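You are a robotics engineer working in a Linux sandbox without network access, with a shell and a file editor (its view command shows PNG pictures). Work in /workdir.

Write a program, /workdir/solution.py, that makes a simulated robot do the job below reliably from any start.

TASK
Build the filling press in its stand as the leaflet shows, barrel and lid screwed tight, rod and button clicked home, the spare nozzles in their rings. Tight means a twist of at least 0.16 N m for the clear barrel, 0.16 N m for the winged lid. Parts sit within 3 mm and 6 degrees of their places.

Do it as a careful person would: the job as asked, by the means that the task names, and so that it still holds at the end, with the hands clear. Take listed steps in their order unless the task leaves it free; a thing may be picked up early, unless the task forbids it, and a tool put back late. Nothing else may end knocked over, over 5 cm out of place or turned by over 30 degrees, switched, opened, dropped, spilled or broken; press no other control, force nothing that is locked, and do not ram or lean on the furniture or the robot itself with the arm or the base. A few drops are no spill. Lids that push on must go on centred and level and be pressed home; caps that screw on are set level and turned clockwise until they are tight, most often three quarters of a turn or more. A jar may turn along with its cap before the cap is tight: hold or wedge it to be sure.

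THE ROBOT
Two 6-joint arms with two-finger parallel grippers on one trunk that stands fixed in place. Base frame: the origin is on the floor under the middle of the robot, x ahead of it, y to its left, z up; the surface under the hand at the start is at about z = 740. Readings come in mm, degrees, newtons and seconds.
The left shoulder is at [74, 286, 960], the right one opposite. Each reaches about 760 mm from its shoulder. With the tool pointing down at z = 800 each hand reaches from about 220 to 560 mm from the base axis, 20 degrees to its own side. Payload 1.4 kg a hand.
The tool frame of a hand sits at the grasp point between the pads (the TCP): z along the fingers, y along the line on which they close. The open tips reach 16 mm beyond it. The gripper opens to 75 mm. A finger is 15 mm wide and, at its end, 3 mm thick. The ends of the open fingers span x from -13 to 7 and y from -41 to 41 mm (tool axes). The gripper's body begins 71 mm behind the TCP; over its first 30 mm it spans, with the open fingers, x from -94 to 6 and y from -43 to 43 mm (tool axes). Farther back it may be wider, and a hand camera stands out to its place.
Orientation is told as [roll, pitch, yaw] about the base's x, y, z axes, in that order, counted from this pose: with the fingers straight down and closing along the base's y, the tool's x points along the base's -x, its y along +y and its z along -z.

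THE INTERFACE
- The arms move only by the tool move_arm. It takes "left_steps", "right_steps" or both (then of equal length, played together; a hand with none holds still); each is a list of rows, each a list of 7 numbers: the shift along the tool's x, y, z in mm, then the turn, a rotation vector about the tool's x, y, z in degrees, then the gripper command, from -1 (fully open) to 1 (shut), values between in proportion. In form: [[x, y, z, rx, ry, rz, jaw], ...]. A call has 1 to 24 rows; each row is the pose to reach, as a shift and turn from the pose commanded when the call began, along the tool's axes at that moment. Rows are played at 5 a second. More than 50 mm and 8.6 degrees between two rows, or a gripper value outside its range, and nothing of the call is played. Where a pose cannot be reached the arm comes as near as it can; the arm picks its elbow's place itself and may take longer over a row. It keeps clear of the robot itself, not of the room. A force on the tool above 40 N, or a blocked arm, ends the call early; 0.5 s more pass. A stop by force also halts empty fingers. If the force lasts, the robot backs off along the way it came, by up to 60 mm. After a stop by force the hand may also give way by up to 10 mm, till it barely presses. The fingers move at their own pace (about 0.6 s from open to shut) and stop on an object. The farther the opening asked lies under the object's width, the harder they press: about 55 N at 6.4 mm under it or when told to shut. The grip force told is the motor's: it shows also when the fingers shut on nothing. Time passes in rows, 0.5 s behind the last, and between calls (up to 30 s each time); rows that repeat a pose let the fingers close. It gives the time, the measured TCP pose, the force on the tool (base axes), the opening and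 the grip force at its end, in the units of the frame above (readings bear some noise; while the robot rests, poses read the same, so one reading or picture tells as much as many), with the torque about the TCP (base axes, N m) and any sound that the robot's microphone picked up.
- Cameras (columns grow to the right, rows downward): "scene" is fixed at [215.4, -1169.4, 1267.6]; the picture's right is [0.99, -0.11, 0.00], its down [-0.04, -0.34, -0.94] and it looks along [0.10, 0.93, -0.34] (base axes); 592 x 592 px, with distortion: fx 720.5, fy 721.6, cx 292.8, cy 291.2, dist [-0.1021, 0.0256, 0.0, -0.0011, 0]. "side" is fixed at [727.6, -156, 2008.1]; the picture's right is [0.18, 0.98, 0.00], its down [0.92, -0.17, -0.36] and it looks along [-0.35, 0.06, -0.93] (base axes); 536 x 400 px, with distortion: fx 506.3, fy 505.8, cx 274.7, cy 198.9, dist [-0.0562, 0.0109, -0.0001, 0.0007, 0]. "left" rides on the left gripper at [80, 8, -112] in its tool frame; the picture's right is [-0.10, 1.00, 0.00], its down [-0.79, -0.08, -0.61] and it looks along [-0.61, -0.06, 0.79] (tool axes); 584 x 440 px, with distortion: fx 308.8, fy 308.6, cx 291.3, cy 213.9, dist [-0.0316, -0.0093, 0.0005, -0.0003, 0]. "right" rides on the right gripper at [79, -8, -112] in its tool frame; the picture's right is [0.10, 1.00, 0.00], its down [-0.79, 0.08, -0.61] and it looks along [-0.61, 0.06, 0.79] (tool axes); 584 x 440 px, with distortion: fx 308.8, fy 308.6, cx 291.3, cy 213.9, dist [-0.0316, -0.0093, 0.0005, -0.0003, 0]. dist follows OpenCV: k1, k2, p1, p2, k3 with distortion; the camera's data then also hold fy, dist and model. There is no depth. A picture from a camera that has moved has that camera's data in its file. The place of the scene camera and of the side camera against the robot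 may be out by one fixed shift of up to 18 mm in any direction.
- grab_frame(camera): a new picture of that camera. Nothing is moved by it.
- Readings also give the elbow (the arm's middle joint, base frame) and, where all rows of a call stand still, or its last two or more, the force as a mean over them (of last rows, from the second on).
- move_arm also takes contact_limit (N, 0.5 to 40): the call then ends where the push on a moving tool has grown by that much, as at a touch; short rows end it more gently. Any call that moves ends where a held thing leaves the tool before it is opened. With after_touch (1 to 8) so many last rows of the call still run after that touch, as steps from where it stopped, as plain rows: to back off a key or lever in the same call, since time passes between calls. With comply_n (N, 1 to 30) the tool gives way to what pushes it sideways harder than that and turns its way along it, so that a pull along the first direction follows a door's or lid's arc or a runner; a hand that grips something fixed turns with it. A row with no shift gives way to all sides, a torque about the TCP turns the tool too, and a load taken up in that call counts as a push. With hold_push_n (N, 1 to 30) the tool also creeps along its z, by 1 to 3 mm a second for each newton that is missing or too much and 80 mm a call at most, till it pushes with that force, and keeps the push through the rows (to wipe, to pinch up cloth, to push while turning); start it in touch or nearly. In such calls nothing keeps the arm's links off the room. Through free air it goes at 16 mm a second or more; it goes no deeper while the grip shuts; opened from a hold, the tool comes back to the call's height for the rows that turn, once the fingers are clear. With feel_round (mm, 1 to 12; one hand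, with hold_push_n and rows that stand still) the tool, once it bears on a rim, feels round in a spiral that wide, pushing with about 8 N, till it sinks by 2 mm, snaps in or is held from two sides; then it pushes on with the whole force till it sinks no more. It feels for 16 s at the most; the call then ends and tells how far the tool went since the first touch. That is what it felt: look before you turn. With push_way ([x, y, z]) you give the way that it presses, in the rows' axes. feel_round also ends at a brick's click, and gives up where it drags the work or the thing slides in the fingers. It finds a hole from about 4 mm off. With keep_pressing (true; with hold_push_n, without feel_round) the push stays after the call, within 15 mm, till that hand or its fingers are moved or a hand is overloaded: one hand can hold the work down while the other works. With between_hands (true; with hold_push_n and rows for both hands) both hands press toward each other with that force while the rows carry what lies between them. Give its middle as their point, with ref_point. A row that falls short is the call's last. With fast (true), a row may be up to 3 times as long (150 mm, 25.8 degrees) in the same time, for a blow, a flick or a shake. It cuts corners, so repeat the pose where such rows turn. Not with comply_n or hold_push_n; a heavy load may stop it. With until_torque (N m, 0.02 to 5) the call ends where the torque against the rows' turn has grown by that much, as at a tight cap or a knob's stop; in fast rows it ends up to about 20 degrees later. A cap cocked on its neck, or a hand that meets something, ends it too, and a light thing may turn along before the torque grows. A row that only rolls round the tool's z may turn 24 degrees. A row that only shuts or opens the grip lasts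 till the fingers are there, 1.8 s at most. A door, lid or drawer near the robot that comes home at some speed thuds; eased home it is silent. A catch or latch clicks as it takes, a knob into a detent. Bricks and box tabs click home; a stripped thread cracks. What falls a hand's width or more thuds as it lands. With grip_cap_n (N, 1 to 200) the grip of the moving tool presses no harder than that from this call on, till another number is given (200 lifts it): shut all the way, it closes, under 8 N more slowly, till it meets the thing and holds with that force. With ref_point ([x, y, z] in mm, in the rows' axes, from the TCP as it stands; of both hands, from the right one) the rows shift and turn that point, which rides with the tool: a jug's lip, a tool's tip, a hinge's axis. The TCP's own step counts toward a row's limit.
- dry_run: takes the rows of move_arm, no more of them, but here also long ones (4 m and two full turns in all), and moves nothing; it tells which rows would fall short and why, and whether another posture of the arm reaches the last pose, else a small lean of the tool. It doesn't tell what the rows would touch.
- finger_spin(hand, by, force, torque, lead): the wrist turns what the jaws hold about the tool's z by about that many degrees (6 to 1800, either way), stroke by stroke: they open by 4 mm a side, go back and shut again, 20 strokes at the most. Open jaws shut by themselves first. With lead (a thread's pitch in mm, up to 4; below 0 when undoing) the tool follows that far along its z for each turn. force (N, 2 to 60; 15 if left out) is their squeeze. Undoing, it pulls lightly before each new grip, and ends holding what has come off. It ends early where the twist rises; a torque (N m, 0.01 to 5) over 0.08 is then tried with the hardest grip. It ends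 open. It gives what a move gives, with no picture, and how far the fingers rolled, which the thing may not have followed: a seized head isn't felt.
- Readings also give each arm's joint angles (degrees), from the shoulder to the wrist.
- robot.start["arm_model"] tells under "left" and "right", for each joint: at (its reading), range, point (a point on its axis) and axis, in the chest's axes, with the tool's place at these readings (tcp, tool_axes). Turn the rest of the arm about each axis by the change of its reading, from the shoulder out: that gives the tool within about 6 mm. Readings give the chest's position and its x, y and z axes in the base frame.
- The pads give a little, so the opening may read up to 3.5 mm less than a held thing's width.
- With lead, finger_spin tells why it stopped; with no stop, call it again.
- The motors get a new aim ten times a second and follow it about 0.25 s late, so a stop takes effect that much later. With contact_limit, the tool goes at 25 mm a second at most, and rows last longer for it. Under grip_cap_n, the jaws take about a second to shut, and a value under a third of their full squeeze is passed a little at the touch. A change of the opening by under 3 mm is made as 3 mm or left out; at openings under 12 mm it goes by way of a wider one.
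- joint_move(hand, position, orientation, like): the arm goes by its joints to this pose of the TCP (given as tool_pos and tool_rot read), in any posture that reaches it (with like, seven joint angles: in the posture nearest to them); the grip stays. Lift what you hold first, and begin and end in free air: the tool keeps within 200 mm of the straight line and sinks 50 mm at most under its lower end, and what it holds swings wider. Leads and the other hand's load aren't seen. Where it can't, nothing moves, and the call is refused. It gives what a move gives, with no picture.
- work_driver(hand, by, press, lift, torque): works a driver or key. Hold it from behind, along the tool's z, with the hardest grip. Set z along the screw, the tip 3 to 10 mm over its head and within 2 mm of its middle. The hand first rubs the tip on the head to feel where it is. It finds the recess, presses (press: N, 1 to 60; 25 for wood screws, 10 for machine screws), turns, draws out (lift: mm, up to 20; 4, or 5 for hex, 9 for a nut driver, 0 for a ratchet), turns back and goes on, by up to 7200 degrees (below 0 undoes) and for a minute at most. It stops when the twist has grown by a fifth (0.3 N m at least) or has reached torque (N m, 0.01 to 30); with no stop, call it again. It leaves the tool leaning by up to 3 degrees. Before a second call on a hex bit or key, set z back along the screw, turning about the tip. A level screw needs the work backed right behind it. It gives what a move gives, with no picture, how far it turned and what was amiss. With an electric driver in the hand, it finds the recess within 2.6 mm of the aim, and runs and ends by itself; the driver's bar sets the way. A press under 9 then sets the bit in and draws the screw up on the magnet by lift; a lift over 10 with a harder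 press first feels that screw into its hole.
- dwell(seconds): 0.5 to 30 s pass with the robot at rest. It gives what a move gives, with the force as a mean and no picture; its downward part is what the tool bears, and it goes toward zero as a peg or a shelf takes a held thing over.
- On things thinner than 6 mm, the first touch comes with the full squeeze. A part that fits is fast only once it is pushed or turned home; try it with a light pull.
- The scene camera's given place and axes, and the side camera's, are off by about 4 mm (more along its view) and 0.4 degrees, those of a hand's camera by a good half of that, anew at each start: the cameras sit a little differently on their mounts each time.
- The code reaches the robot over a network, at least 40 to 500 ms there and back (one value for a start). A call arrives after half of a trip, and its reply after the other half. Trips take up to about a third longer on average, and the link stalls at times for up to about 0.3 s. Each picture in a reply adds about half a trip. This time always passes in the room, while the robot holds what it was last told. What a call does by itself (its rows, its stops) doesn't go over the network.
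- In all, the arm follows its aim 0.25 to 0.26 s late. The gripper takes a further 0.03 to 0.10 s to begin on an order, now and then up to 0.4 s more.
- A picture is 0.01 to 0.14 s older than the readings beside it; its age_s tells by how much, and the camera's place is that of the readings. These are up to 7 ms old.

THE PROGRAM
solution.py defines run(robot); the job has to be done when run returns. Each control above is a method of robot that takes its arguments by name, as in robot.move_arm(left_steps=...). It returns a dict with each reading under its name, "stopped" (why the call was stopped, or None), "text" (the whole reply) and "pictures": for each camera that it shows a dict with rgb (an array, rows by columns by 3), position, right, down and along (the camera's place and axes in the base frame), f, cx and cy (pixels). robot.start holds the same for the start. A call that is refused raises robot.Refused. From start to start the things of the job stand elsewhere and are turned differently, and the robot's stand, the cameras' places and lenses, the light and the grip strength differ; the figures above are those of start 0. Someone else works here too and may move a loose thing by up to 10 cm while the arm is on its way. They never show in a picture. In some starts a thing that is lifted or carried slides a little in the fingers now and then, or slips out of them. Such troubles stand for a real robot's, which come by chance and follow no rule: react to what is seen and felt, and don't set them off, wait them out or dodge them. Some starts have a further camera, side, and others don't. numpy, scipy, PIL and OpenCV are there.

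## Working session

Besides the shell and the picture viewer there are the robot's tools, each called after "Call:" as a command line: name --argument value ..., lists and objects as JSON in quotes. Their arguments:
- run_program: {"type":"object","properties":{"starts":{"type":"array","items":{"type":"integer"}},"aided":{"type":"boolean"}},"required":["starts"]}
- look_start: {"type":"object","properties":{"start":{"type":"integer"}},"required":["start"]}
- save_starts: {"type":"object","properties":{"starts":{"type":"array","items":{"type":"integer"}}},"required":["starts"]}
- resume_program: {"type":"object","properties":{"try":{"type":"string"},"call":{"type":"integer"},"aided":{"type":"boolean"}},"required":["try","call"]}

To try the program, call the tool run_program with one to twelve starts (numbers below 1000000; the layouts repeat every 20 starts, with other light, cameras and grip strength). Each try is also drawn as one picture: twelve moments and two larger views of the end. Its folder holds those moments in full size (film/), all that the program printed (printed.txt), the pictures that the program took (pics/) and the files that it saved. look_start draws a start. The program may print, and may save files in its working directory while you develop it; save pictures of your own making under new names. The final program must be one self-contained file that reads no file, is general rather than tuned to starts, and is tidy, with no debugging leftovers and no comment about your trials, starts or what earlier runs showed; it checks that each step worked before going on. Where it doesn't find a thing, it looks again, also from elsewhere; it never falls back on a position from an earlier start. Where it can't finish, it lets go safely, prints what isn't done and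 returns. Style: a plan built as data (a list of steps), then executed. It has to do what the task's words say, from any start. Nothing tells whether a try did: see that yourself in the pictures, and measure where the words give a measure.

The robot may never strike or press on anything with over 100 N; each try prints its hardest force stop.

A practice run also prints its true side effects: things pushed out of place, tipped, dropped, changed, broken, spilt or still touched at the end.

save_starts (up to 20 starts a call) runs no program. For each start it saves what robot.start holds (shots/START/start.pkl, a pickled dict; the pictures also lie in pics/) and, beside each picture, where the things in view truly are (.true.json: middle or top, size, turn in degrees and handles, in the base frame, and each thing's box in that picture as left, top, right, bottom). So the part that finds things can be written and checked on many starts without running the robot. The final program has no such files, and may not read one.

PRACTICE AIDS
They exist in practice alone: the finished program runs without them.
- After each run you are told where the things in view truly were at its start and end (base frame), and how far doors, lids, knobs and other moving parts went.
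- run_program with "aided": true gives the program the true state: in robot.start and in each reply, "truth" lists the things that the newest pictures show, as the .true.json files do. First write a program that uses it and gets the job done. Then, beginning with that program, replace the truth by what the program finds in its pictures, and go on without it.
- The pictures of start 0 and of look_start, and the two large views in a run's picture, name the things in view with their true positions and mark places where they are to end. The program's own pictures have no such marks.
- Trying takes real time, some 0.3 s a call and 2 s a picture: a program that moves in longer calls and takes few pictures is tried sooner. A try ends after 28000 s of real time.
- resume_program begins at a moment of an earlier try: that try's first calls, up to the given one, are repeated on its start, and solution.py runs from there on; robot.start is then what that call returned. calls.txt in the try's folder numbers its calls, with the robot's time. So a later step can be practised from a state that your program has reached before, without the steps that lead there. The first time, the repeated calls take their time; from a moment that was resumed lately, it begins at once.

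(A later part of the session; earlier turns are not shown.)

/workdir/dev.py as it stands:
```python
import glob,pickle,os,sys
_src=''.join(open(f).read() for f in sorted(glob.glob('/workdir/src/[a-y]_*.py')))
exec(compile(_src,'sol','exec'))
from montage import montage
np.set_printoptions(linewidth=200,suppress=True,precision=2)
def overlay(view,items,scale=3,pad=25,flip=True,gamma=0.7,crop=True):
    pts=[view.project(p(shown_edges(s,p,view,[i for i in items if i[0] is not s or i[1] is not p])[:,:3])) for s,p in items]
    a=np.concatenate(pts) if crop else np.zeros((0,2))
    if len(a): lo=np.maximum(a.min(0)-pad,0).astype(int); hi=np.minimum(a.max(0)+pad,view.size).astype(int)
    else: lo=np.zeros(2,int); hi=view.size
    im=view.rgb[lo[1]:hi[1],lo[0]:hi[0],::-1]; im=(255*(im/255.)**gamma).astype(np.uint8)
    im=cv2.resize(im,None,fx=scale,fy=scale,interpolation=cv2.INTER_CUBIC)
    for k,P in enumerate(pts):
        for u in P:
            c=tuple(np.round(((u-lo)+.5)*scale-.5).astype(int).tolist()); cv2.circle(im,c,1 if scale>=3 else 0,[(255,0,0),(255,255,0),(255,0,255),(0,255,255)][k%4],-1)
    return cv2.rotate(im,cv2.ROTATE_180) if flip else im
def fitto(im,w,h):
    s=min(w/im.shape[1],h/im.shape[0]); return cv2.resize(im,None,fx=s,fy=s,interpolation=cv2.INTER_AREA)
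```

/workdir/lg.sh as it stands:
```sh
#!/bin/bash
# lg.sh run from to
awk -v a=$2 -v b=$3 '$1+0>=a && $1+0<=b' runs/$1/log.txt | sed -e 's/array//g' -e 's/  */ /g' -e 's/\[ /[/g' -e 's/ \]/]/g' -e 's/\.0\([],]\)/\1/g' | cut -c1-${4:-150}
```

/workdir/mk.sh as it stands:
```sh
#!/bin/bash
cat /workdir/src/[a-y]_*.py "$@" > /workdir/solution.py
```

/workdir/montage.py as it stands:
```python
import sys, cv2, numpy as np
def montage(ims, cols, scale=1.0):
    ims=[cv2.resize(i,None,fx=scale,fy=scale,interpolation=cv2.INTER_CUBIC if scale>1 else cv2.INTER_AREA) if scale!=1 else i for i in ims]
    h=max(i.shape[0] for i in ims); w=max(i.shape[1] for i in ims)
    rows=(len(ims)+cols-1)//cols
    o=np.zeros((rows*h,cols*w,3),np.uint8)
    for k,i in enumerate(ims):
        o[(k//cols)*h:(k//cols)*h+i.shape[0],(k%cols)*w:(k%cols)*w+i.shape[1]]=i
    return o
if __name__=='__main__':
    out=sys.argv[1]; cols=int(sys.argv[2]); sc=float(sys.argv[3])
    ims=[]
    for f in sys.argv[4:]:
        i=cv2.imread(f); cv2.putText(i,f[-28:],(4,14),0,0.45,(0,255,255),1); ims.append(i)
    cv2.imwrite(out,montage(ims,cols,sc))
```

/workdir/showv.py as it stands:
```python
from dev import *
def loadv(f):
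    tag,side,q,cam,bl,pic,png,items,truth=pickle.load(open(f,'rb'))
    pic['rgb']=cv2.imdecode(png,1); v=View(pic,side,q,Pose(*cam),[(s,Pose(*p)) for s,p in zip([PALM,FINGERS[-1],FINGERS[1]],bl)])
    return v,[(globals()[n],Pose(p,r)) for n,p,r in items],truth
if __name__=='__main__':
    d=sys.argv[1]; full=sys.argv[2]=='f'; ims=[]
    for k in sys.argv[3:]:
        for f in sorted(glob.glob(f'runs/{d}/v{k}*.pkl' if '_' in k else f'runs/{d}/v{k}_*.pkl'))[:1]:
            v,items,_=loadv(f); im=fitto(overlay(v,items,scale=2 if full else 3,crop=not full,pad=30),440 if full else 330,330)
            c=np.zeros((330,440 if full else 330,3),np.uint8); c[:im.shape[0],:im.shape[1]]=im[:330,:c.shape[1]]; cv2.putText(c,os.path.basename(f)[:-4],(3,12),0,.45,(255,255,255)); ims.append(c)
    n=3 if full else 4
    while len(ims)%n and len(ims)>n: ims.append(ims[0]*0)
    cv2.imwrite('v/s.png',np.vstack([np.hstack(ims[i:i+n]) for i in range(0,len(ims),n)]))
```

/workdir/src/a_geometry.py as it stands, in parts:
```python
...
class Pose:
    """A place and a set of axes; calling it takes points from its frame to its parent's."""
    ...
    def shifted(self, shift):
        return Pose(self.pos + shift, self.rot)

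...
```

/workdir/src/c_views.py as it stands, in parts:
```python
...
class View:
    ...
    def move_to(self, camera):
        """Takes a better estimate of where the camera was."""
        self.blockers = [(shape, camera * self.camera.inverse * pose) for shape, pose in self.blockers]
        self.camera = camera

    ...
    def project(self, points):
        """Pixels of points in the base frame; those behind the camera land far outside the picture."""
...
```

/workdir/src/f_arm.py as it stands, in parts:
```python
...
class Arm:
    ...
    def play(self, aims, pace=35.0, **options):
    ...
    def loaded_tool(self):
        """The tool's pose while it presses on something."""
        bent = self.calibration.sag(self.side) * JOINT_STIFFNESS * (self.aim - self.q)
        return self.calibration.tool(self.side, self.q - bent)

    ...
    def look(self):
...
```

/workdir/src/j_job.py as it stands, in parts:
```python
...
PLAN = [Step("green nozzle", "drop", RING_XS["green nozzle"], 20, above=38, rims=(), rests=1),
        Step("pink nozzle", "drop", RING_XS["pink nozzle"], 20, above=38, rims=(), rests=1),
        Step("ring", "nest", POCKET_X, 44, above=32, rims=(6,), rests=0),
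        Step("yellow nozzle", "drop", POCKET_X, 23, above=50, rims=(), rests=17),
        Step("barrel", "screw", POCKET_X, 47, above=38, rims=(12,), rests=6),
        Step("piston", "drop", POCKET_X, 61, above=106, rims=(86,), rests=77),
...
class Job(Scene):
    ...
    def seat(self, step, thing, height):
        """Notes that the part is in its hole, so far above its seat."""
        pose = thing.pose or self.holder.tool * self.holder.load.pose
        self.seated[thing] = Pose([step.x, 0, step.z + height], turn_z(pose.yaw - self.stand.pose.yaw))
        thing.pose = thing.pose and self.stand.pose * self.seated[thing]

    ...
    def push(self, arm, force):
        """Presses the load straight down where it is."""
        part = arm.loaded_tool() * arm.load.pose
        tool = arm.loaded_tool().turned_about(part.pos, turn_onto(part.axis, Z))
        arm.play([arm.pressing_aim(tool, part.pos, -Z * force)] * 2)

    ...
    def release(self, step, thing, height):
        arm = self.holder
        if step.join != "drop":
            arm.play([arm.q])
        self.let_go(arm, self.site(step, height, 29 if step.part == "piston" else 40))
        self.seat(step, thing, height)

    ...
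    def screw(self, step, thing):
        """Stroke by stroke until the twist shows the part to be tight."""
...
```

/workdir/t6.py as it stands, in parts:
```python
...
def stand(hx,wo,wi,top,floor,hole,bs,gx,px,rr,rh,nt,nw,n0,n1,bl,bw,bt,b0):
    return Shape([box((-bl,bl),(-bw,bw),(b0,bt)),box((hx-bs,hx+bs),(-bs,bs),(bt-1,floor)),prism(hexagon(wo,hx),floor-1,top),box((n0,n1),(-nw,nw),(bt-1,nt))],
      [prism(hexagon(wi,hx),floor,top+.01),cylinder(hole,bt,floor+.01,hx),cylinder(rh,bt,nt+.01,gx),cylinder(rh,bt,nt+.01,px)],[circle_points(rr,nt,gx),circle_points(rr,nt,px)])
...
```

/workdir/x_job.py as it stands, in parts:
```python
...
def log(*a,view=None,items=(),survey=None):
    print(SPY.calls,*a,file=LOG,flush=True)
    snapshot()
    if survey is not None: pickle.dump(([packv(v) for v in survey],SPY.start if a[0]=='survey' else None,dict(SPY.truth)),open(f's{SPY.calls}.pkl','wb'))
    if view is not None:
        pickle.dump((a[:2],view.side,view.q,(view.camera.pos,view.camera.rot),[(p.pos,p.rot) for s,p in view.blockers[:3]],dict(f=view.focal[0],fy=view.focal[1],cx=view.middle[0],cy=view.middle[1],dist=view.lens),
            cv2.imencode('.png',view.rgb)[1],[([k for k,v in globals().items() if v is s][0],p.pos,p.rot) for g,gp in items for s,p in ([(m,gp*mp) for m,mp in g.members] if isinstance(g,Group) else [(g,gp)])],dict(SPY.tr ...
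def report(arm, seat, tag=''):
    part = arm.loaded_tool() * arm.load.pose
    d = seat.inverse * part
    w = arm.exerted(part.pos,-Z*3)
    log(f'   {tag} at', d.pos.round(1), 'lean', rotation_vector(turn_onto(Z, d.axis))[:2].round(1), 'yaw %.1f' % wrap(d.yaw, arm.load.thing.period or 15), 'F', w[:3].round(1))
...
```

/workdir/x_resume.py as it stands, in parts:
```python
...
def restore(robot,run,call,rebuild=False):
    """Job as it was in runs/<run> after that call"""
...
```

View /workdir/runs/023_start5/film.png

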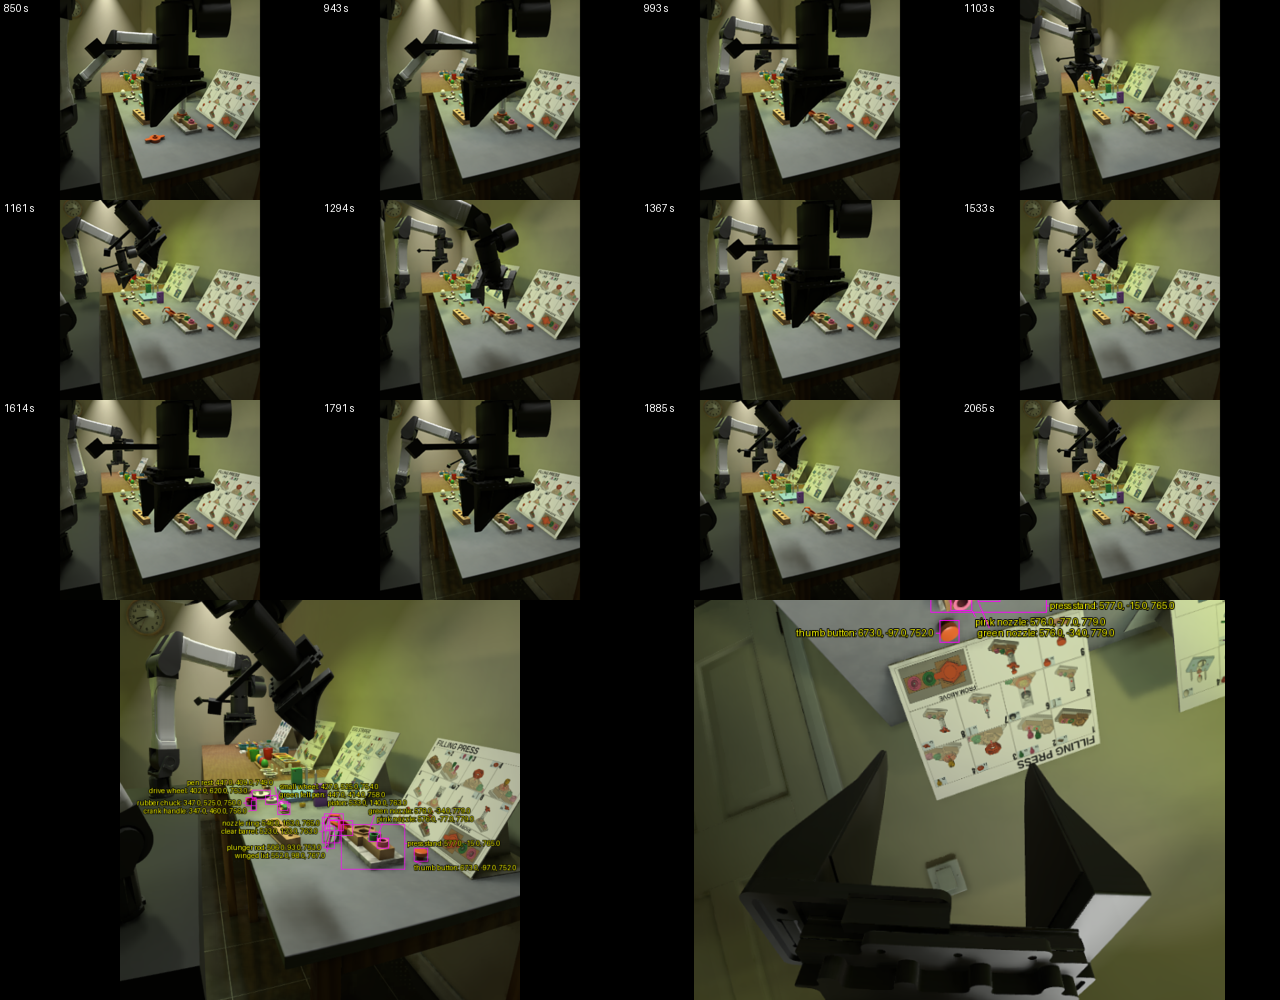

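```bash
cd /workdir && ./lg.sh 023_start5 0 700 | head -80; echo; ./lg.sh 022_start5 560 700 | head -80; tail -50 runs/022_start5/calls.txt | cut -c1-200
```

```text
587 ===== lid
588 >> left hand out of reach, approached as far as the arm can: row 8 (row 8: the arm can't take that pose from this posture; short by 4.0 mm and 7.0
588 turned 20.0 [-4.14]
589 >> left hand out of reach, approached as far as the arm can: row 1 (row 1: the arm can't take that pose from this posture; short by 17.0 mm and 5.
591 stroke left 52 16.5
595 measure lid 0.34 274 [4.28 -4.29 -0.25 -0.01 0.05 -29.9]
595 measure stand 0.37 1091 [0.56 0.55 0.45 0.04 -0.01 1.35]
595 measure stand 0.34 1054 [0.04 0.4 0.31 0.02 -0.03 2.46]
605 >> left hand out of reach, approached as far as the arm can: row 12 (row 12: joint 4 at its end (1 is at the shoulder); short by 21.0 mm and 2.0 d
609 >> left hand out of reach, approached as far as the arm can: row 1 (row 1: joint 4 at its end (1 is at the shoulder); short by 11.0 mm and 4.0 deg
613 >> left hand out of reach, approached as far as the arm can: row 1 (row 1: joint 4 at its end (1 is at the shoulder); short by 11.0 mm and 4.0 deg
616 locate stand 6
616 find stand [0.5 0.28 0.26] None ([577, -15, 765], [740, 790], -90, 0)
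618 >> left hand out of reach, approached as far as the arm can: row 1 (row 1: joint 4 at its end (1 is at the shoulder); short by 11.0 mm and 4.0 deg
621 >> left hand out of reach, approached as far as the arm can: row 1 (row 1: joint 4 at its end (1 is at the shoulder); short by 23.0 mm and 1.0 deg
624 >> left hand out of reach, approached as far as the arm can: row 1 (row 1: joint 4 at its end (1 is at the shoulder); short by 22.0 mm and 3.0 deg
627 >> left hand out of reach, approached as far as the arm can: row 1 (row 1: joint 4 at its end (1 is at the shoulder); short by 30.0 mm and 5.0 deg
630 >> left hand out of reach, approached as far as the arm can: row 1 (row 1: joint 4 at its end (1 is at the shoulder); short by 16.0 mm and 6.0 deg
649 >> left hand out of reach, approached as far as the arm can: row 4 (row 4: joint 4 at its end (1 is at the shoulder); short by 9.0 mm and 1.0 degr
652 >> left hand out of reach, approached as far as the arm can: row 1 (row 1: joint 4 at its end (1 is at the shoulder); short by 31.0 mm and 3.0 deg
655 >> left hand out of reach, approached as far as the arm can: row 1 (row 1: joint 4 at its end (1 is at the shoulder); short by 17.0 mm and 5.0 deg
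 File "solution.py", line 1882, in go_on
 log('=====',step.part); j.carry_out(step); log('truth',SPY.tr(step.part))
 ~~~~~~~~~~~^^^^^^
 File "solution.py", line 1770, in carry_out
 raise Trouble(f"the {step.part} could not be fitted")
<run_path>.Trouble: the lid could not be fitted


562 over at [6.8 12.2 33.6] lean [3.8 -1.9] yaw 89.9 F [-0.5 0.3 -3.1]
563 touch at [4.5 9.2 24.3] lean [2.8 -1.4] yaw -89.8 F [0.3 -0.2 -3.3]
564 rocked at [4.2 7.3 23.9] lean [2. -1.6] yaw 89.9 F [0.2 -0.5 -4.8]
565 rocked at [5.1 9.3 24.1] lean [2.5 -1.8] yaw 89.9 F [-0.3 -0.3 -4.6]
569 in hand 0.88 308 [0.01 0. -0.03 0.11 -0. 0.12]
569 measure stand 0.8 716 [-0.47 -1.51 1.43 -0.22 0.16 -0.44]
574 over at [6.1 13.4 32.6] lean [3.8 -1.8] yaw -89.9 F [-0.8 0.2 -2.7]
575 touch at [5.1 9.5 24.8] lean [3. -1.5] yaw -89.9 F [0.2 -0.1 -3.3]
576 rocked at [3.7 7.7 23.8] lean [2.2 -1.4] yaw -89.8 F [0.2 -0.2 -4.7]
577 rocked at [0.4 0.6 9.6] lean [-0.2 -0.2] yaw -90.0 F [0.1 -0.3 -2.9]
581 in hand 0.85 312 [-0.15 0.05 -0.36 -0.3 -1.34 0.31]
581 measure stand 0.79 669 [1.09 -0.73 1.06 -0.27 0.14 0.1]
584 over at [0.5 1.8 16.7] lean [0.2 -0.1] yaw 89.9 F [-0.2 0.3 0.5]
585 touch at [-0.5 2.1 10.9] lean [0.2 0.1] yaw -90.0 F [1. -0.5 -1.9]
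586 rocked at [-1.5 -0.8 0.3] lean [-1.3 0.2] yaw 89.9 F [-0.5 -0.1 -1.6]
587 pushed at [-0.4 0.4 0.5] lean [0.1 -0.3] yaw 89.9 F [-0.3 -0.1 -2.8]
588 turned 20.0 [0.15]
591 stroke left 45 2.5
594 measure lid 0.39 309 [-5. 0.19 -0.32 0.04 0.02 5.23]
594 measure stand 0.53 467 [1.59 0.58 -0.14 -0.06 -0.02 0.26]
594 measure stand 0.39 442 [-7.29 1.11 -0.66 0.02 0.04 -0.05]
613 locate stand 6
613 find stand [0.71 0.33 0.] None ([577, -15, 765], [740, 790], -90, 0)
687 locate stand 24
687 find stand [0.72 0. 0.] (([571.08, -16.19, 763.5]), 0) ([577, -15, 765], [740, 790], -90, 0)
687 TROUBLE the stand was not seen where it had been
691 stroke left 45 2.5
695 measure lid 0.46 312 [-5.36 -0.68 -0.05 0.03 0.01 4.55]
695 measure stand 0.54 474 [2.42 -0.34 -0.28 -0.03 -0.02 -0.3]
695 measure stand 0.44 447 [-2. 0.1 -0.51 -0.01 -0.01 4.41]
1068 1804.5 s grab_frame
1069 1807.8 s move_arm
1070 1808.9 s dwell
1071 1809.1 s grab_frame
1072 1812.4 s move_arm
1073 1813.5 s dwell
1074 1813.7 s grab_frame
1075 1816.6 s move_arm
1076 1817.7 s dwell
1077 1817.9 s grab_frame
1078 1821.4 s move_arm
1079 1822.5 s dwell
1080 1822.7 s grab_frame
1081 1826.0 s move_arm
1082 1828.7 s move_arm
1083 1829.9 s dwell
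1084 1830.0 s grab_frame
1085 1832.0 s move_arm
1086 1833.1 s dwell
1087 1833.3 s grab_frame
1088 1835.6 s move_arm
1089 1836.8 s dwell
1090 1837.0 s grab_frame
1091 1839.0 s move_arm
1092 1840.2 s dwell
1093 1840.3 s grab_frame
1094 1843.4 s move_arm
1095 1844.6 s dwell
1096 1844.7 s grab_frame
1097 1847.4 s move_arm
1098 1848.6 s dwell
1099 1848.8 s grab_frame
1100 1853.5 s move_arm
1101 1854.7 s dwell
1102 1854.8 s grab_frame
1103 1857.1 s move_arm
1104 1858.3 s dwell
1105 1858.4 s grab_frame
1106 1861.7 s move_arm
1107 1862.9 s dwell
1108 1863.1 s grab_frame
1109 1866.3 s move_arm
1110 1867.5 s dwell
1111 1867.7 s grab_frame
1112 1870.5 s move_arm
1113 1871.7 s dwell
1114 1871.9 s grab_frame
1115 1875.3 s move_arm
1116 1876.5 s dwell
1117 1876.7 s grab_frame
```

```bash
cd /workdir && sed -n 583,592p runs/022_start5/calls.txt; cat > x_e1.py <<'EOF'
def run(robot):
    j=restore(robot,'022_start5',587)
    a=j.holder; log('aim-q',a.aim-a.q)
    j.seat(PLAN[7],j.things['lid'],0.3)
    step=PLAN[7]; thing=j.things['lid']
    try:
        j.screw(step,thing); j.release(step,thing,0)
    except Exception as e: log(traceback.format_exc()); print('FAILED',repr(e),SPY.calls)
EOF
./mk.sh x_job.py x_resume.py x_e1.py
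```

```text
583 951.0 s move_arm
584 952.5 s move_arm
585 957.0 s move_arm
586 958.1 s move_arm
587 959.7 s move_arm
588 960.6 s move_arm
589 961.8 s move_arm
590 963.5 s move_arm
591 967.1 s move_arm
592 968.2 s dwell
```

Call:
resume_program --try "022_start5" --call 586 --aided true

```text
start 5: the program ran to its end; ended at 1823 s after 523 calls; force stops 0; side effects: none; picture: runs/024_start5/film.png
truly, at the start (base frame, mm): press stand middle [577.0, -15.0, 765.0], turned -90.0 degrees; nozzle ring middle [472.0, 74.0, 747.0], turned 149.0 degrees; pink nozzle middle [608.0, 182.0, 759.0], turned 43.0 degrees; yellow nozzle middle [517.0, 266.0, 759.0], turned 42.0 degrees; green nozzle middle [313.0, 134.0, 759.0], turned 20.0 degrees; piston middle [502.0, -185.0, 751.0], turned 2.0 degrees; clear barrel middle [363.0, 4.0, 760.0], turned -10.0 degrees; plunger rod middle [393.0, 89.0, 798.0], turned -82.0 degrees; winged lid middle [385.0, -105.0, 751.0], turned -174.0 degrees; thumb button middle [673.0, -97.0, 752.0], turned -4.0 degrees; drying block middle [383.0, 154.0, 756.0], turned -82.0 degrees; green felt pen middle [447.0, 414.0, 758.0], turned -90.0 degrees; crank handle middle [347.0, 460.0, 756.0], turned -90.0 degrees; pen rest middle [447.0, 409.0, 749.0], turned -90.0 degrees; thumb nut middle [522.0, 420.0, 747.0], turned -90.0 degrees; rubber chuck middle [347.0, 525.0, 750.0], turned -90.0 degrees
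truly, at the end (base frame, mm): press stand middle [577.0, -15.0, 765.0], turned -90.0 degrees; nozzle ring middle [577.0, 25.0, 791.0], turned 147.0 degrees; pink nozzle middle [576.0, -77.0, 779.0], turned -1.0 degrees; yellow nozzle middle [577.0, 24.0, 782.0], turned -22.0 degrees; green nozzle middle [576.0, -34.0, 779.0], turned 76.0 degrees; piston middle [577.0, 25.0, 812.0], turned 16.0 degrees; clear barrel middle [577.0, 25.0, 837.0], turned -125.0 degrees; plunger rod middle [577.0, 25.0, 867.0], turned -75.0 degrees; winged lid middle [576.0, 24.0, 888.0], turned 119.0 degrees; thumb button middle [673.0, -97.0, 752.0], turned -4.0 degrees; crank handle middle [347.0, 460.0, 756.0], turned -90.0 degrees; rubber chuck middle [347.0, 525.0, 750.0], turned -90.0 degrees; drying block middle [383.0, 155.0, 756.0], turned -82.0 degrees; green felt pen middle [447.0, 414.0, 758.0], turned -90.0 degrees; small wheel middle [427.0, 525.0, 754.0], turned -90.0 degrees; pen rest middle [447.0, 409.0, 749.0], turned -90.0 degrees
FAILED Trouble('the stand was not seen where it had been') 1110
```

```bash
cd /workdir && ./lg.sh 024_start5 0 700 | head -20; ls runs/024_start5/v*.pkl | head; python3 showv.py 024_start5 f 594_measure_lid 594_measure_stand 695_measure_lid 695_measure_stand
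```

```text
587 aim-q [0.14 1.06 0.94 2.07 0.53 -0.22]
588 turned 20.0 [0.15]
591 stroke left 45 2.5
594 measure lid 0.78 302 [1.75 0.53 0.25 -0.02 0.12 0.85]
594 measure stand 0.8 478 [1.74 0.42 0.14 -0.05 0.07 -0.09]
599 grip [1.06 0.26 1.1 -0.07 -0.17 0.01] 47.9
603 turned 80.0 [0.2 0.17 0.19 0.07]
606 stroke left 52 16.5
609 measure lid 0.85 316 [1.12 0.32 0.26 -0.06 0.16 1.59]
609 measure stand 0.82 431 [1.2 0.36 0.2 0.01 0.13 0.31]
613 grip [0.47 0.25 0.63 -0.01 -0.21 0.2] 19.6
619 turned 108.0 [0.09 0.26 0.14 0.12 0.17 0.1]
622 stroke left 52 2.5
625 measure lid 0.79 294 [1.07 -0.78 0.27 -0.01 0.2 4.23]
625 measure stand 0.76 448 [0.63 -0.93 0.35 -0.04 0.15 -0.04]
629 grip [0.24 0.18 -0.12 -0.08 0.03 0.13] 47.9
634 turned 88.0 [0.19 0.26 0.15 0.2 0.18]
637 stroke right 60 2.5
641 measure lid 0.47 294 [-2.76 2.39 1.07 0.07 -0.08 -2.48]
641 measure stand 0.39 435 [-3.18 5.38 0.07 -0. -0.08 -0.05]
runs/024_start5/v1008_measure_lid.pkl
runs/024_start5/v1008_measure_stand.pkl
runs/024_start5/v1026_measure_lid.pkl
runs/024_start5/v1026_measure_stand.pkl
runs/024_start5/v1029_measure_lid.pkl
runs/024_start5/v1029_measure_stand.pkl
runs/024_start5/v1033_measure_lid.pkl
runs/024_start5/v1033_measure_stand.pkl
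runs/024_start5/v1050_measure_lid.pkl
runs/024_start5/v1050_measure_stand.pkl
```

View /workdir/v/s.png

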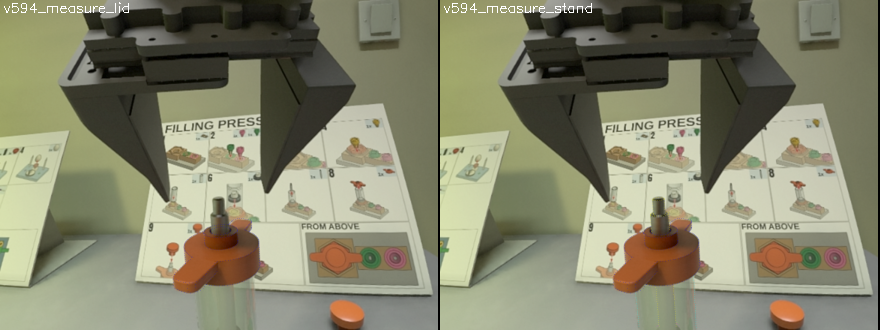

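```bash
cd /workdir && ./lg.sh 024_start5 637 1200 | grep -v '>>' | head -70; cat dev.py; python3 showv.py 024_start5 f 641_measure_lid 1008_measure_lid 1026_measure_lid
```

```text
637 stroke right 60 2.5
641 measure lid 0.47 294 [-2.76 2.39 1.07 0.07 -0.08 -2.48]
641 measure stand 0.39 435 [-3.18 5.38 0.07 -0. -0.08 -0.05]
641 measure stand 0.75 435 [-4.73 4.05 0.6 0.12 0.18 1.05]
647 grip [2.69 0.04 1.79 0.33 -0.57 -0.17] 47.2
653 turned 96.0 [0.07 0.22 0.11 0.17 0.27 0.11]
656 stroke left 37 2.5
660 measure lid 0.78 300 [5.91 -1.08 0.2 -0.03 0.11 -0.13]
660 measure stand 0.68 787 [3.28 -1.16 0.44 0. 0.17 -1.52]
666 grip [0.25 -0.34 2.33 0.04 -0.26 0.06] 47.9
669 turned 60.0 [0.19 0.15 0.07]
672 stroke left 52 16.5
675 measure lid 0.86 321 [0.56 -2.33 0.28 -0.02 0.17 1.85]
675 measure stand 0.85 429 [0.6 -2.19 0.16 0.05 0.13 0.22]
680 grip [1.04 0.52 0.76 0.03 -0.47 0.28] 19.8
687 turned 92.0 [0.26 0.26 0.27 0.2 0.16 0.26 0.1]
690 stroke left 52 2.5
693 measure lid 0.78 300 [0.47 1.26 0.31 -0.05 0.19 -1.81]
693 measure stand 0.75 455 [-0.14 1.15 0.37 0. 0.14 -0.29]
697 grip [0.03 0.69 -2. 0.21 -0.06 -0.05] 47.2
703 turned 96.0 [0.14 0.18 0.17 0.22 0.24 0.18]
706 stroke right 60 2.5
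710 measure lid 0.81 308 [-2.68 2.36 1.32 0.09 0.2 0.29]
710 measure stand 0.64 453 [-2.53 3.8 0.8 0.1 0.12 -0.17]
715 grip [0.79 -1.31 0.72 -0.13 -0.18 -0.28] 47.4
721 turned 96.0 [0.15 0.22 0.09 0.22 0.19 0.32]
724 stroke left 52 2.5
728 measure lid 0.8 297 [2.95 -2.37 0.43 -0.04 0.18 0.16]
728 measure stand 0.78 460 [2.57 -2.49 0.51 -0.02 0.12 -0.02]
732 grip [-0.67 0.35 -1.36 -0.05 -0.18 0.13] 47.9
737 turned 100.0 [0.14 0.19 0.1 0.19 0.19]
740 stroke left 52 16.5
743 measure lid 0.86 320 [-0.88 -2.03 0.41 -0.03 0.17 0.35]
743 measure stand 0.79 421 [-0.93 -2.03 0.38 -0.04 0.1 0.08]
749 grip [1.46 -0.22 1. 0.08 -0.37 -0.05] 20.7
755 turned 108.0 [0.19 0.2 0.16 0.24 0.1 0.23]
758 stroke left 45 2.5
761 measure lid 0.81 300 [1.33 -0.71 0.45 -0.02 0.14 1.1]
761 measure stand 0.78 522 [1.18 -0.94 0.38 -0.09 0.11 -0.07]
767 grip [0.85 -0.25 0.53 -0.14 -0.23 0.02] 47.9
770 turned 60.0 [0.16 0.12 0.17]
773 stroke left 52 16.5
776 measure lid 0.89 323 [-0.52 0.81 0.34 -0.06 0.18 0.31]
776 measure stand 0.84 431 [-0.55 0.91 0.22 0. 0.15 0.17]
780 grip [0.39 0.89 0.88 0.02 -0.27 -0.02] 19.9
787 turned 92.0 [0.21 0.25 0.27 0.22 0.19 0.17 0.25]
790 stroke left 52 2.5
793 measure lid 0.83 300 [0.72 0.47 0.33 -0.05 0.17 0.36]
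793 measure stand 0.77 457 [0.36 0.33 0.37 -0.02 0.13 -0.09]
799 grip [-0.58 0.06 -0.43 0.12 0.17 -0.06] 47.9
805 turned 108.0 [0.26 0.12 0.16 0.19 0.19 0.29]
808 stroke left 70 2.5
812 measure lid 0.8 284 [1.3 1.23 0.81 -0.01 0.16 0.24]
812 measure stand 0.76 398 [1.6 1.45 0.75 -0. 0.13 0.24]
818 grip [-1.18 0.46 0.09 0.25 0.33 -0.14] 47.9
825 turned 116.0 [0.05 0.02 0.11 0.25 0.14 0.29 0.09]
828 stroke left 45 2.5
831 measure lid 0.85 313 [-2.14 -3.25 0.04 -0.03 0.12 -4.11]
831 measure stand 0.82 654 [-2.73 -3.98 0.08 -0.19 0.13 -0.44]
835 grip [0.76 0.61 0.22 0.15 -0.12 -0.04] 47.9
838 turned 60.0 [0.16 0.13 0.26]
841 stroke right 60 2.5
845 measure lid 0.83 294 [-3.37 4.12 0.93 0.12 0.18 1.88]
845 measure stand 0.7 443 [-3.61 4.97 0.58 0.07 0.08 -0.23]
850 grip [0.69 -0.51 -0.83 -0. -0.28 -0.07] 47.4
856 turned 108.0 [0.06 0.13 0.11 0.22 0.15 0.22]
859 stroke left 45 2.5
863 measure lid 0.83 301 [4.28 -1.89 0.27 -0.01 0.14 0.15]
863 measure stand 0.75 713 [4.12 -2.39 0.5 -0.17 0.17 0.53]
867 grip [0.24 -0.17 1. -0.15 -0.25 -0.01] 47.9
import glob,pickle,os,sys
_src=''.join(open(f).read() for f in sorted(glob.glob('/workdir/src/[a-y]_*.py')))
exec(compile(_src,'sol','exec'))
from montage import montage
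np.set_printoptions(linewidth=200,suppress=True,precision=2)
def overlay(view,items,scale=3,pad=25,flip=True,gamma=0.7,crop=True):
    pts=[view.project(p(shown_edges(s,p,view,[i for i in items if i[0] is not s or i[1] is not p])[:,:3])) for s,p in items]
    a=np.concatenate(pts) if crop else np.zeros((0,2))
    if len(a): lo=np.maximum(a.min(0)-pad,0).astype(int); hi=np.minimum(a.max(0)+pad,view.size).astype(int)
    else: lo=np.zeros(2,int); hi=view.size
    im=view.rgb[lo[1]:hi[1],lo[0]:hi[0],::-1]; im=(255*(im/255.)**gamma).astype(np.uint8)
    im=cv2.resize(im,None,fx=scale,fy=scale,interpolation=cv2.INTER_CUBIC)
    for k,P in enumerate(pts):
        for u in P:
            c=tuple(np.round(((u-lo)+.5)*scale-.5).astype(int).tolist()); cv2.circle(im,c,1 if scale>=3 else 0,[(255,0,0),(255,255,0),(255,0,255),(0,255,255)][k%4],-1)
    return cv2.rotate(im,cv2.ROTATE_180) if flip else im
def fitto(im,w,h):
    s=min(w/im.shape[1],h/im.shape[0]); return cv2.resize(im,None,fx=s,fy=s,interpolation=cv2.INTER_AREA)
```

View /workdir/v/s.png

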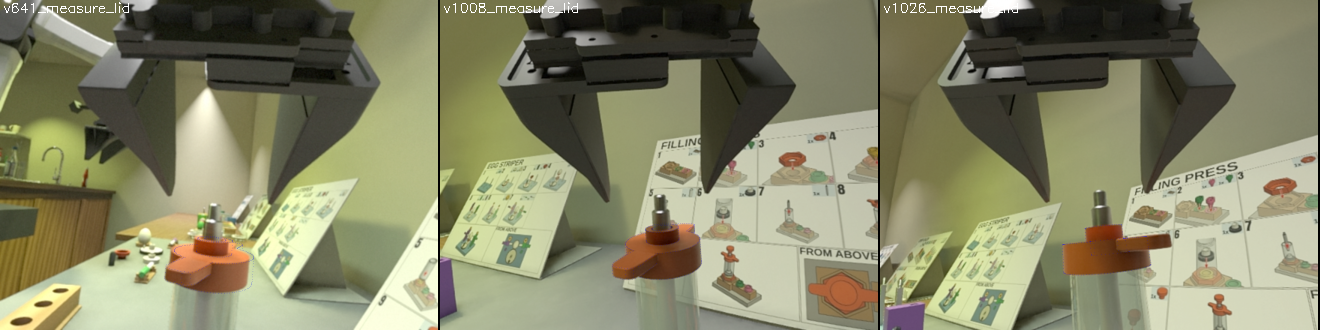

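```bash
cd /workdir && ./lg.sh 024_start5 867 1200 | grep -E 'turned|TROUBLE' | head -30; ls runs; for s in 0 1 3 5; do grep -n -E 'barrel|truth' runs/021_start$s/log.txt | sed -e 's/  */ /g' | cut -c1-170 | grep -A1 -B0 -E 'check barrel|take barrel' ; done
```

```text
871 turned 56.0 [0.17 0.21 0.25 0.14]
892 turned 104.0 [0.12 0.12 0.14 0.25 0.28 0.26 0.16]
911 turned 96.0 [0.17 0.19 0.07 0.22 0.23 0.31]
932 turned 112.0 [0.19 0.09 0.21 0.18 0.22 0.25 0.27 0.37]
946 turned 48.0 [0.08 0.22 0.17]
965 turned 92.0 [0.15 0.22 0.22 0.22 0.18 0.26 0.21]
983 turned 92.0 [0.26 0.18 0.22 0.19 0.21 0.21 0.19]
1001 turned 80.0 [0.18 0.19 0.15 0.12]
1019 turned 108.0 [0.15 0.28 0.2 0.2 0.18 0.17]
1043 turned 88.0 [0.12 0.18 0.29 0.12 0.16]
1064 turned 92.0 [0.21 0.19 0.21 0.27 0.3 0.13 0.29]
1083 turned 124.0 [0.11 0.31 0.28 0.13 0.22 0.17 0.15 0.15]
002_start4
003_start0
004_start0
005_start0
006_start0
006_start19
007_start0
008_start0
009_start0
010_start0
011_start0
012_start0
012_start1
012_start2
012_start3
012_start4
012_start5
012_start6
012_start7
012_start8
012_start9
013_start3
014_start3
015_start0
016_start0
017_start0
018_start0
019_start0
020_start1
020_start5
021_start0
021_start1
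021_start3
021_start5
022_start5
023_start5
024_start5
64:177 take barrel right tilt -45 70 [ 468.08 -288.4 760.4 ] ('relay', array([ 325., -300., 740.]), np.True_)
65:181 measure barrel 0.72 298 [ 1.79 1.68 -1.83 -0.02 0.17 0.11]
71:197 take barrel right tilt 8 70 [ 324.08 -300.5 740. ] to goal
72:200 measure barrel 0.8 298 [-2.15 -2.18 -0.34 0.03 0.1 -0.09]
102:311 check barrel 0.91 263 [ 0.35 -1.56 4.15 0.41 0.46 3.23]
103:311 truth ([440.0, -88.0, 837.0], [787.0, 887.0], 85.0, 0)
94:493 take barrel right tilt -45 70 [ 484.24 -194.39 760.4 ] ('relay', array([ 275., -100., 740.]), np.True_)
95:496 measure barrel 0.28 294 [12.59 -3.68 0.75 0.02 -0.01 -6.18]
--
102:594 take barrel right tilt -45 70 [ 519.06 -100.65 760.4 ] ('relay', array([ 275., -100., 740.]), np.True_)
103:597 measure barrel 0.25 298 [ 7.31 2.12 0.57 -0.02 0.01 -0.53]
--
109:695 take barrel right tilt -45 70 [ 519.06 -100.65 760.4 ] ('relay', array([ 275., -100., 740.]), np.True_)
110:698 measure barrel 0.29 298 [ 7.68 3.09 0.14 0.01 -0. -0.62]
--
116:796 take barrel right tilt -45 70 [ 519.06 -100.65 760.4 ] ('relay', array([ 275., -100., 740.]), np.True_)
117:799 measure barrel 0.29 298 [ 7.83 3.18 -0.34 -0. 0. -0.61]
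--
122:893 take barrel right tilt -45 70 [ 525.5 -209.29 760.4 ] ('relay', array([ 275., -100., 740.]), np.True_)
123:896 measure barrel 0.55 292 [-1.86 -2.63 -2.7 -0.04 0.02 0.65]
130:912 take barrel left tilt 15 70 [ 273.05 -100.94 740. ] to goal
131:917 measure barrel 0.9 298 [ 5.18 0.11 2.58 -0. 0.02 0.57]
65:178 take barrel right tilt -45 70 [ 573.02 -205.04 760.4 ] ('relay', array([300., -50., 740.]), np.True_)
66:182 measure barrel 0.69 286 [-1.65 0.65 -1.21 -0.01 0.1 -0.45]
72:196 take barrel left tilt 15 70 [300.49 -49.4 740. ] to goal
74:200 measure barrel 0.67 298 [-2.73 -0.99 0.29 -0.01 0.08 -5.91]
72:280 take barrel left tilt -60 50 [406.28 1.32 760.4 ] ('relay', array([500., 250., 740.]), np.True_)
73:283 measure barrel 0.71 298 [ 0.81 -2.79 0.87 0.03 0.19 -0.05]
78:299 take barrel left tilt 30 70 [499.37 249.6 740. ] to goal
79:303 measure barrel 0.84 260 [-0.38 -0.12 0.56 -0.09 0.01 -5.92]
119:450 check barrel 0.87 194 [-0.16 -0.2 1.01 -1.84 -0.01 -2.37]
120:450 truth ([577.0, 25.0, 837.0], [787.0, 887.0], -124.0, 180)
```

```bash
cd /workdir && cat > t17.py <<'EOF'
from showv import *
ims=[]
for d,k in [('021_start0','181_measure_barrel'),('021_start0','200_measure_barrel'),('021_start5','283_measure_barrel'),('021_start5','303_measure_barrel'),('021_start3','182_measure_barrel'),('021_start3','200_measure_barrel')]:
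    f=glob.glob(f'runs/{d}/v{k}.pkl')[0]
    v,items,tr=loadv(f)
    s,p=items[0]; P=v.project(p(s.corners)); lo=np.maximum(P.min(0)-15,0).astype(int); hi=np.minimum(P.max(0)+15,v.size).astype(int)
    im=v.rgb[lo[1]:hi[1],lo[0]:hi[0],::-1].astype(np.float32); a,b=np.percentile(im,[1,99.5]); im=np.clip((im-a)/(b-a),0,1)*255
    im=cv2.rotate(im.astype(np.uint8),cv2.ROTATE_180); sc=min(420/im.shape[1],420/im.shape[0]); im=cv2.resize(im,None,fx=sc,fy=sc,interpolation=cv2.INTER_CUBIC)
    c=np.zeros((420,420,3),np.uint8); c[:im.shape[0],:im.shape[1]]=im[:420,:420]; cv2.putText(c,d+' '+k[:4]+str(tr['barrel']['tilt']),(3,12),0,.45,(255,255,255)); ims.append(c)
    print(d,k,tr['barrel'])
cv2.imwrite('v/s.png',np.vstack([np.hstack(ims[:3]),np.hstack(ims[3:])]))
EOF
python3 t17.py
```

```text
021_start0 181_measure_barrel {'name': 'clear barrel', 'centre': [517.0, -280.0, 760.0], 'size': [41.0, 41.0, 100.0], 'yaw': -174.0, 'tilt': 90, 'foot_top_z': [740.0, 781.0]}
021_start0 200_measure_barrel {'name': 'clear barrel', 'centre': [322.0, -298.0, 790.0], 'size': [41.0, 41.0, 100.0], 'yaw': 91.0, 'tilt': 0, 'foot_top_z': [740.0, 840.0]}
021_start5 283_measure_barrel {'name': 'clear barrel', 'centre': [363.0, 4.0, 760.0], 'size': [41.0, 41.0, 100.0], 'yaw': -10.0, 'tilt': 90, 'foot_top_z': [740.0, 781.0]}
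021_start5 303_measure_barrel {'name': 'clear barrel', 'centre': [506.0, 240.0, 817.0], 'size': [41.0, 41.0, 100.0], 'yaw': -107.0, 'tilt': 179, 'foot_top_z': [766.0, 867.0]}
021_start3 182_measure_barrel {'name': 'clear barrel', 'centre': [618.0, -199.0, 760.0], 'size': [41.0, 41.0, 100.0], 'yaw': -172.0, 'tilt': 90, 'foot_top_z': [740.0, 781.0]}
021_start3 200_measure_barrel {'name': 'clear barrel', 'centre': [295.0, -52.0, 790.0], 'size': [41.0, 41.0, 100.0], 'yaw': -40.0, 'tilt': 0, 'foot_top_z': [740.0, 840.0]}
```

View /workdir/v/s.png

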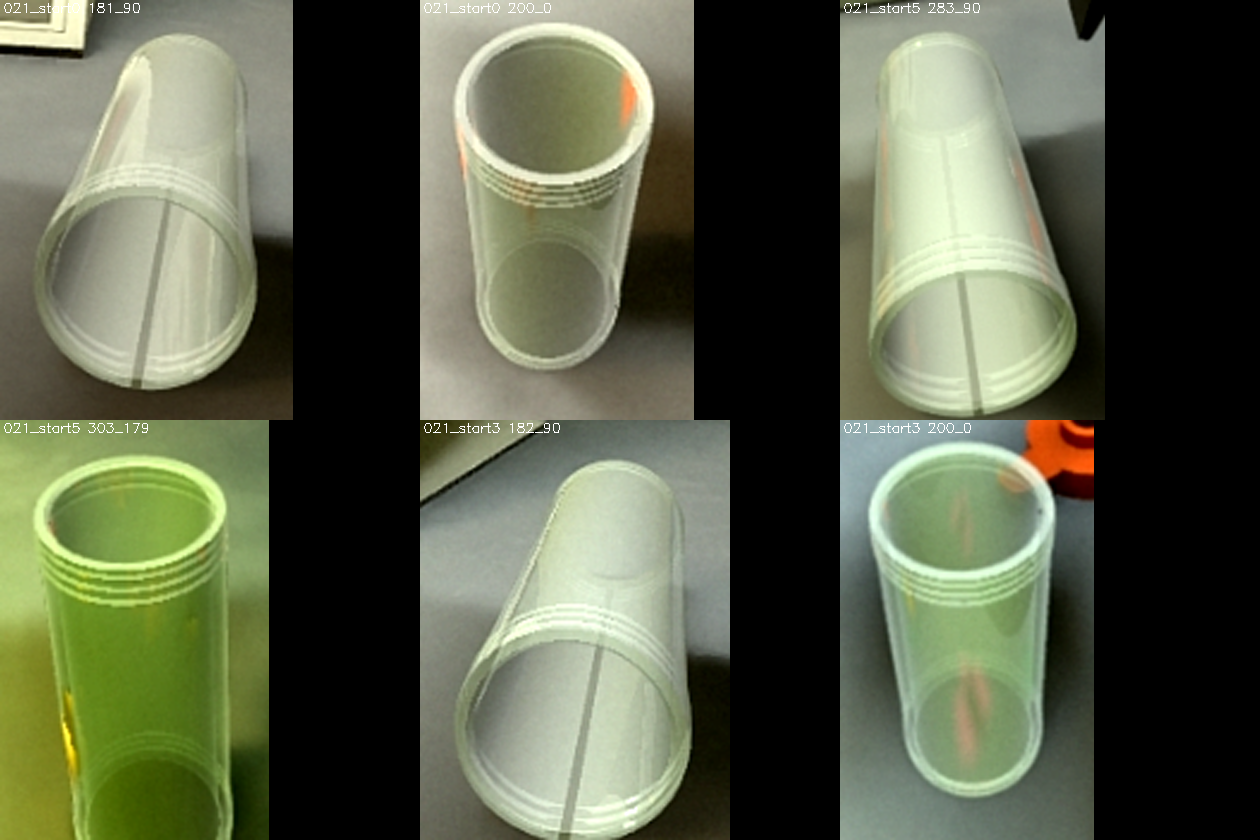

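```bash
cd /workdir && grep -v '>>' runs/021_start5/log.txt | sed -e 's/  */ /g' | awk '$1+0>=520' | cut -c1-140 | head -30; echo; ./lg.sh 022_start5 0 561; cat > x_e1.py <<'EOF'
def run(robot):
    j=restore(robot,'022_start5',587)
    a=j.holder
    step=PLAN[7]; thing=j.things['lid']; seat=j.stand.pose*Pose([step.x,0,step.z])
    t0=a.loaded_tool(); a.play([a.q]*2); report(a,seat,'start')
    for up in (4,8,11):
        a.move_to(t0.shifted(Z*up),pace=3); report(a,seat,'up'); v=a.look(); log('  look','lid',SPY.tr('lid'),SPY.tr('barrel'),view=v)
    for up in (8,6,4,2,0,-2):
        a.move_to(t0.shifted(Z*up),pace=2); report(a,seat,'down %d'%up); v=a.look(); log('  look','lid',SPY.tr('lid'),SPY.tr('barrel'),view=v)
    j.push(a,3); report(a,seat,'push')
EOF
./mk.sh x_job.py x_resume.py x_e1.py
```

```text
523 in hand 0.85 165 [ 0.07 -0.52 0.22 0.13 0.26 -0.37]
523 measure stand 0.83 166 [ 0.44 -1.17 -0.12 -0.01 0.2 0.65]
529 over at [-1.1 0.4 12.3] lean [-0.3 0.3] yaw -0.2 F [-0.4 0.2 1.3]
530 touch at [-0.3 2.4 6.6] lean [0. 0.] yaw 0.1 F [-0.3 0. 0.5]
531 rocked at [-0.3 1.9 1.2] lean [-0.9 -0.1] yaw -0.2 F [-0.7 -0.2 -1.2]
532 pushed at [-0.1 2.3 1.3] lean [ 0. -0.2] yaw -0.1 F [-0. -0.2 -2.9]
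533 6 N at [0.1 3.1 1. ] lean [ 0. -0.2] yaw -0.2 F [-0.3 -0.1 -5.5]
534 10 N at [-0.2 3.4 1. ] lean [ 0.1 -0.1] yaw -0.1 F [-0.4 0.1 -9.2]
535 14 N at [-0.2 2.8 -0.6] lean [-0.1 0.1] yaw -0.2 F [ -0.6 0.4 -12.3]
541 measure stand 0.79 289 [-0.71 2.11 -0.09 -0.05 0.25 -0.04]
541 check rod 0.86 173 [ 0.47 0.8 -0.75 0.02 0.84 0.08]
541 truth ([576.0, 26.0, 867.0], [813.0, 921.0], -79.0, 0)
541 ===== lid
541 take lid left tilt 37 2.5 [381. -98.43 740. ] to goal
544 measure lid 0.83 349 [-0.93 -2.8 1.11 -0.04 0.07 0.33]
548 grip [-0.06 -0.28 -0.95 0.09 -0.2 0.03] 47.9
551 in hand 0.86 298 [ 0.96 -0.57 0.35 0.41 0.51 0.06]
554 in hand 0.88 306 [ 0.22 -0.12 -0.22 0.35 0.24 0.2 ]
554 measure stand 0.77 274 [ 1.16 0.49 -0.08 -0.05 0.25 0.24]
558 over at [-0.2 -0.7 15.1] lean [-0.1 0. ] yaw -90.0 F [-0.1 0.1 0.3]
559 touch at [-0.1 0.8 7.6] lean [0.3 0.1] yaw -89.9 F [ 0.4 -0.1 -1.3]
560 rocked at [0.5 0.4 1. ] lean [-0.5 -0. ] yaw 89.8 F [-1.1 0.3 -1.3]
561 pushed at [1. 1. 0.8] lean [-0.1 -0.3] yaw 89.9 F [-0. -0.3 -2.8]
563 turned 40.0 [0.13 0.12]
566 stroke left 52 16.5
569 measure stand 0.0 0 [0. 0. 0. 0. 0. 0.]
569 measure stand 0.0 0 [ 0. 0. 0. 0. 0. -12.]
588 locate stand 6
588 find stand 0.7 None ([577.0, -15.0, 765.0], [740.0, 790.0], -90.0, 0)
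662 locate stand 24

541 survey 24
541 find stand [0.79 0. 0.] (([572.33, -17.44, 763.5]), 1) ([577, -15, 765], [740, 790], -90, 0)
541 find block [0.89 0.68 0.64] (([375.42, 161.55, 756.]), 1) ([383, 154, 756], [740, 772], -82, 0)
541 find ring [0.92 0.69 0.43] (([465.6 , 81.62, 747.5]), 1) ([472, 74, 747], [740, 755], 149, 0)
541 find lid [0.83 0.4 0.32] (([380.06, -98.77, 751.5]), 1) ([385, -105, 751], [740, 763], -174, 0)
541 find button [0.92 0.66 0.63] (([670.03, -86.93, 751.5]), 0) ([673, -97, 752], [740, 765], -4, 0)
541 find piston [0.83 0.63 0.56] (([500.15, -177.63, 751.35]), 0) ([502, -185, 751], [740, 763], 2, 0)
541 find barrel [0.78 0.57 0.54] (([357.08, 10.01, 760.4]), 89) ([363, 4, 760], [740, 781], -10, 90)
541 find green nozzle [0.9 0.32 0.] (([305.76, 141.28, 759.]), 0) ([313, 134, 759], [740, 778], 20, 0)
541 find pink nozzle [0.98 0.49 0.46] (([601.27, 192.93, 759.]), 0) ([608, 182, 759], [740, 778], 43, 0)
541 find yellow nozzle [0.94 0.5 0.32] (([509.25, 276.15, 759.]), 0) ([517, 266, 759], [740, 778], 42, 0)
541 find rod [0.9 0.88 0.87] (([725.6 , 468.64, 746.1]), 90) ([393, 89, 798], [744, 852], -82, 0)
542 ===== lid
542 take lid left tilt 37 2.5 [380.98 -98.43 740.] to goal
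545 measure lid 0.83 349 [-0.99 -3.13 0.99 -0.05 0.08 0.37]
550 grip [0.79 0.23 0.63 -0.06 0.06 0.11] 47.9
553 in hand 0.86 297 [-0.26 -0.56 0.2 0.33 0.62 -0.07]
556 in hand 0.86 307 [0.16 -0.15 -0.15 0.41 0.23 0.21]
556 measure stand 0.79 658 [-2.67 0.41 1.26 -0.35 0.13 -0.67]
 File "solution.py", line 1868, in go_on
 log('=====',step.part); j.carry_out(step); log('truth',SPY.tr(step.part))
 ~~~~~~~~~~~^^^^^^
 File "solution.py", line 1756, in carry_out
 raise Trouble(f"the {step.part} could not be fitted")
<run_path>.Trouble: the lid could not be fitted
```

Call:
resume_program --try "022_start5" --call 586 --aided true

```text
start 5: the program ran to its end; ended at 985 s after 29 calls; force stops 0; side effects: fp lid is still touched; picture: runs/025_start5/film.png
truly, at the start (base frame, mm): press stand middle [577.0, -15.0, 765.0], turned -90.0 degrees; nozzle ring middle [472.0, 74.0, 747.0], turned 149.0 degrees; pink nozzle middle [608.0, 182.0, 759.0], turned 43.0 degrees; yellow nozzle middle [517.0, 266.0, 759.0], turned 42.0 degrees; green nozzle middle [313.0, 134.0, 759.0], turned 20.0 degrees; piston middle [502.0, -185.0, 751.0], turned 2.0 degrees; clear barrel middle [363.0, 4.0, 760.0], turned -10.0 degrees; plunger rod middle [393.0, 89.0, 798.0], turned -82.0 degrees; winged lid middle [385.0, -105.0, 751.0], turned -174.0 degrees; thumb button middle [673.0, -97.0, 752.0], turned -4.0 degrees; drying block middle [383.0, 154.0, 756.0], turned -82.0 degrees; green felt pen middle [447.0, 414.0, 758.0], turned -90.0 degrees; crank handle middle [347.0, 460.0, 756.0], turned -90.0 degrees; pen rest middle [447.0, 409.0, 749.0], turned -90.0 degrees; thumb nut middle [522.0, 420.0, 747.0], turned -90.0 degrees; rubber chuck middle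 [347.0, 525.0, 750.0], turned -90.0 degrees
truly, at the end (base frame, mm): press stand middle [577.0, -15.0, 765.0], turned -90.0 degrees; nozzle ring middle [577.0, 26.0, 792.0], turned 150.0 degrees; pink nozzle middle [576.0, -77.0, 779.0], turned 0.0 degrees; yellow nozzle middle [577.0, 25.0, 782.0], turned -12.0 degrees; green nozzle middle [576.0, -34.0, 779.0], turned 76.0 degrees; piston middle [576.0, 25.0, 813.0], turned 13.0 degrees; clear barrel middle [576.0, 26.0, 837.0], turned -122.0 degrees; plunger rod middle [575.0, 26.0, 867.0], turned -79.0 degrees; winged lid middle [575.0, 26.0, 888.0], turned 180.0 degrees; thumb button middle [673.0, -97.0, 752.0], turned -4.0 degrees; drying block middle [383.0, 155.0, 756.0], turned -82.0 degrees; leaflet middle [835.0, -28.0, 873.0], turned -96.0 degrees; purple pen holder middle [590.0, 415.0, 782.0], turned -90.0 degrees; green felt pen middle [447.0, 414.0, 758.0], turned -90.0 degrees; thumb nut middle [522.0, 420.0, 747.0], turned -90.0 degrees; pen rest middle [447.0, 409.0, 749.0], turned -90.0 degrees
```

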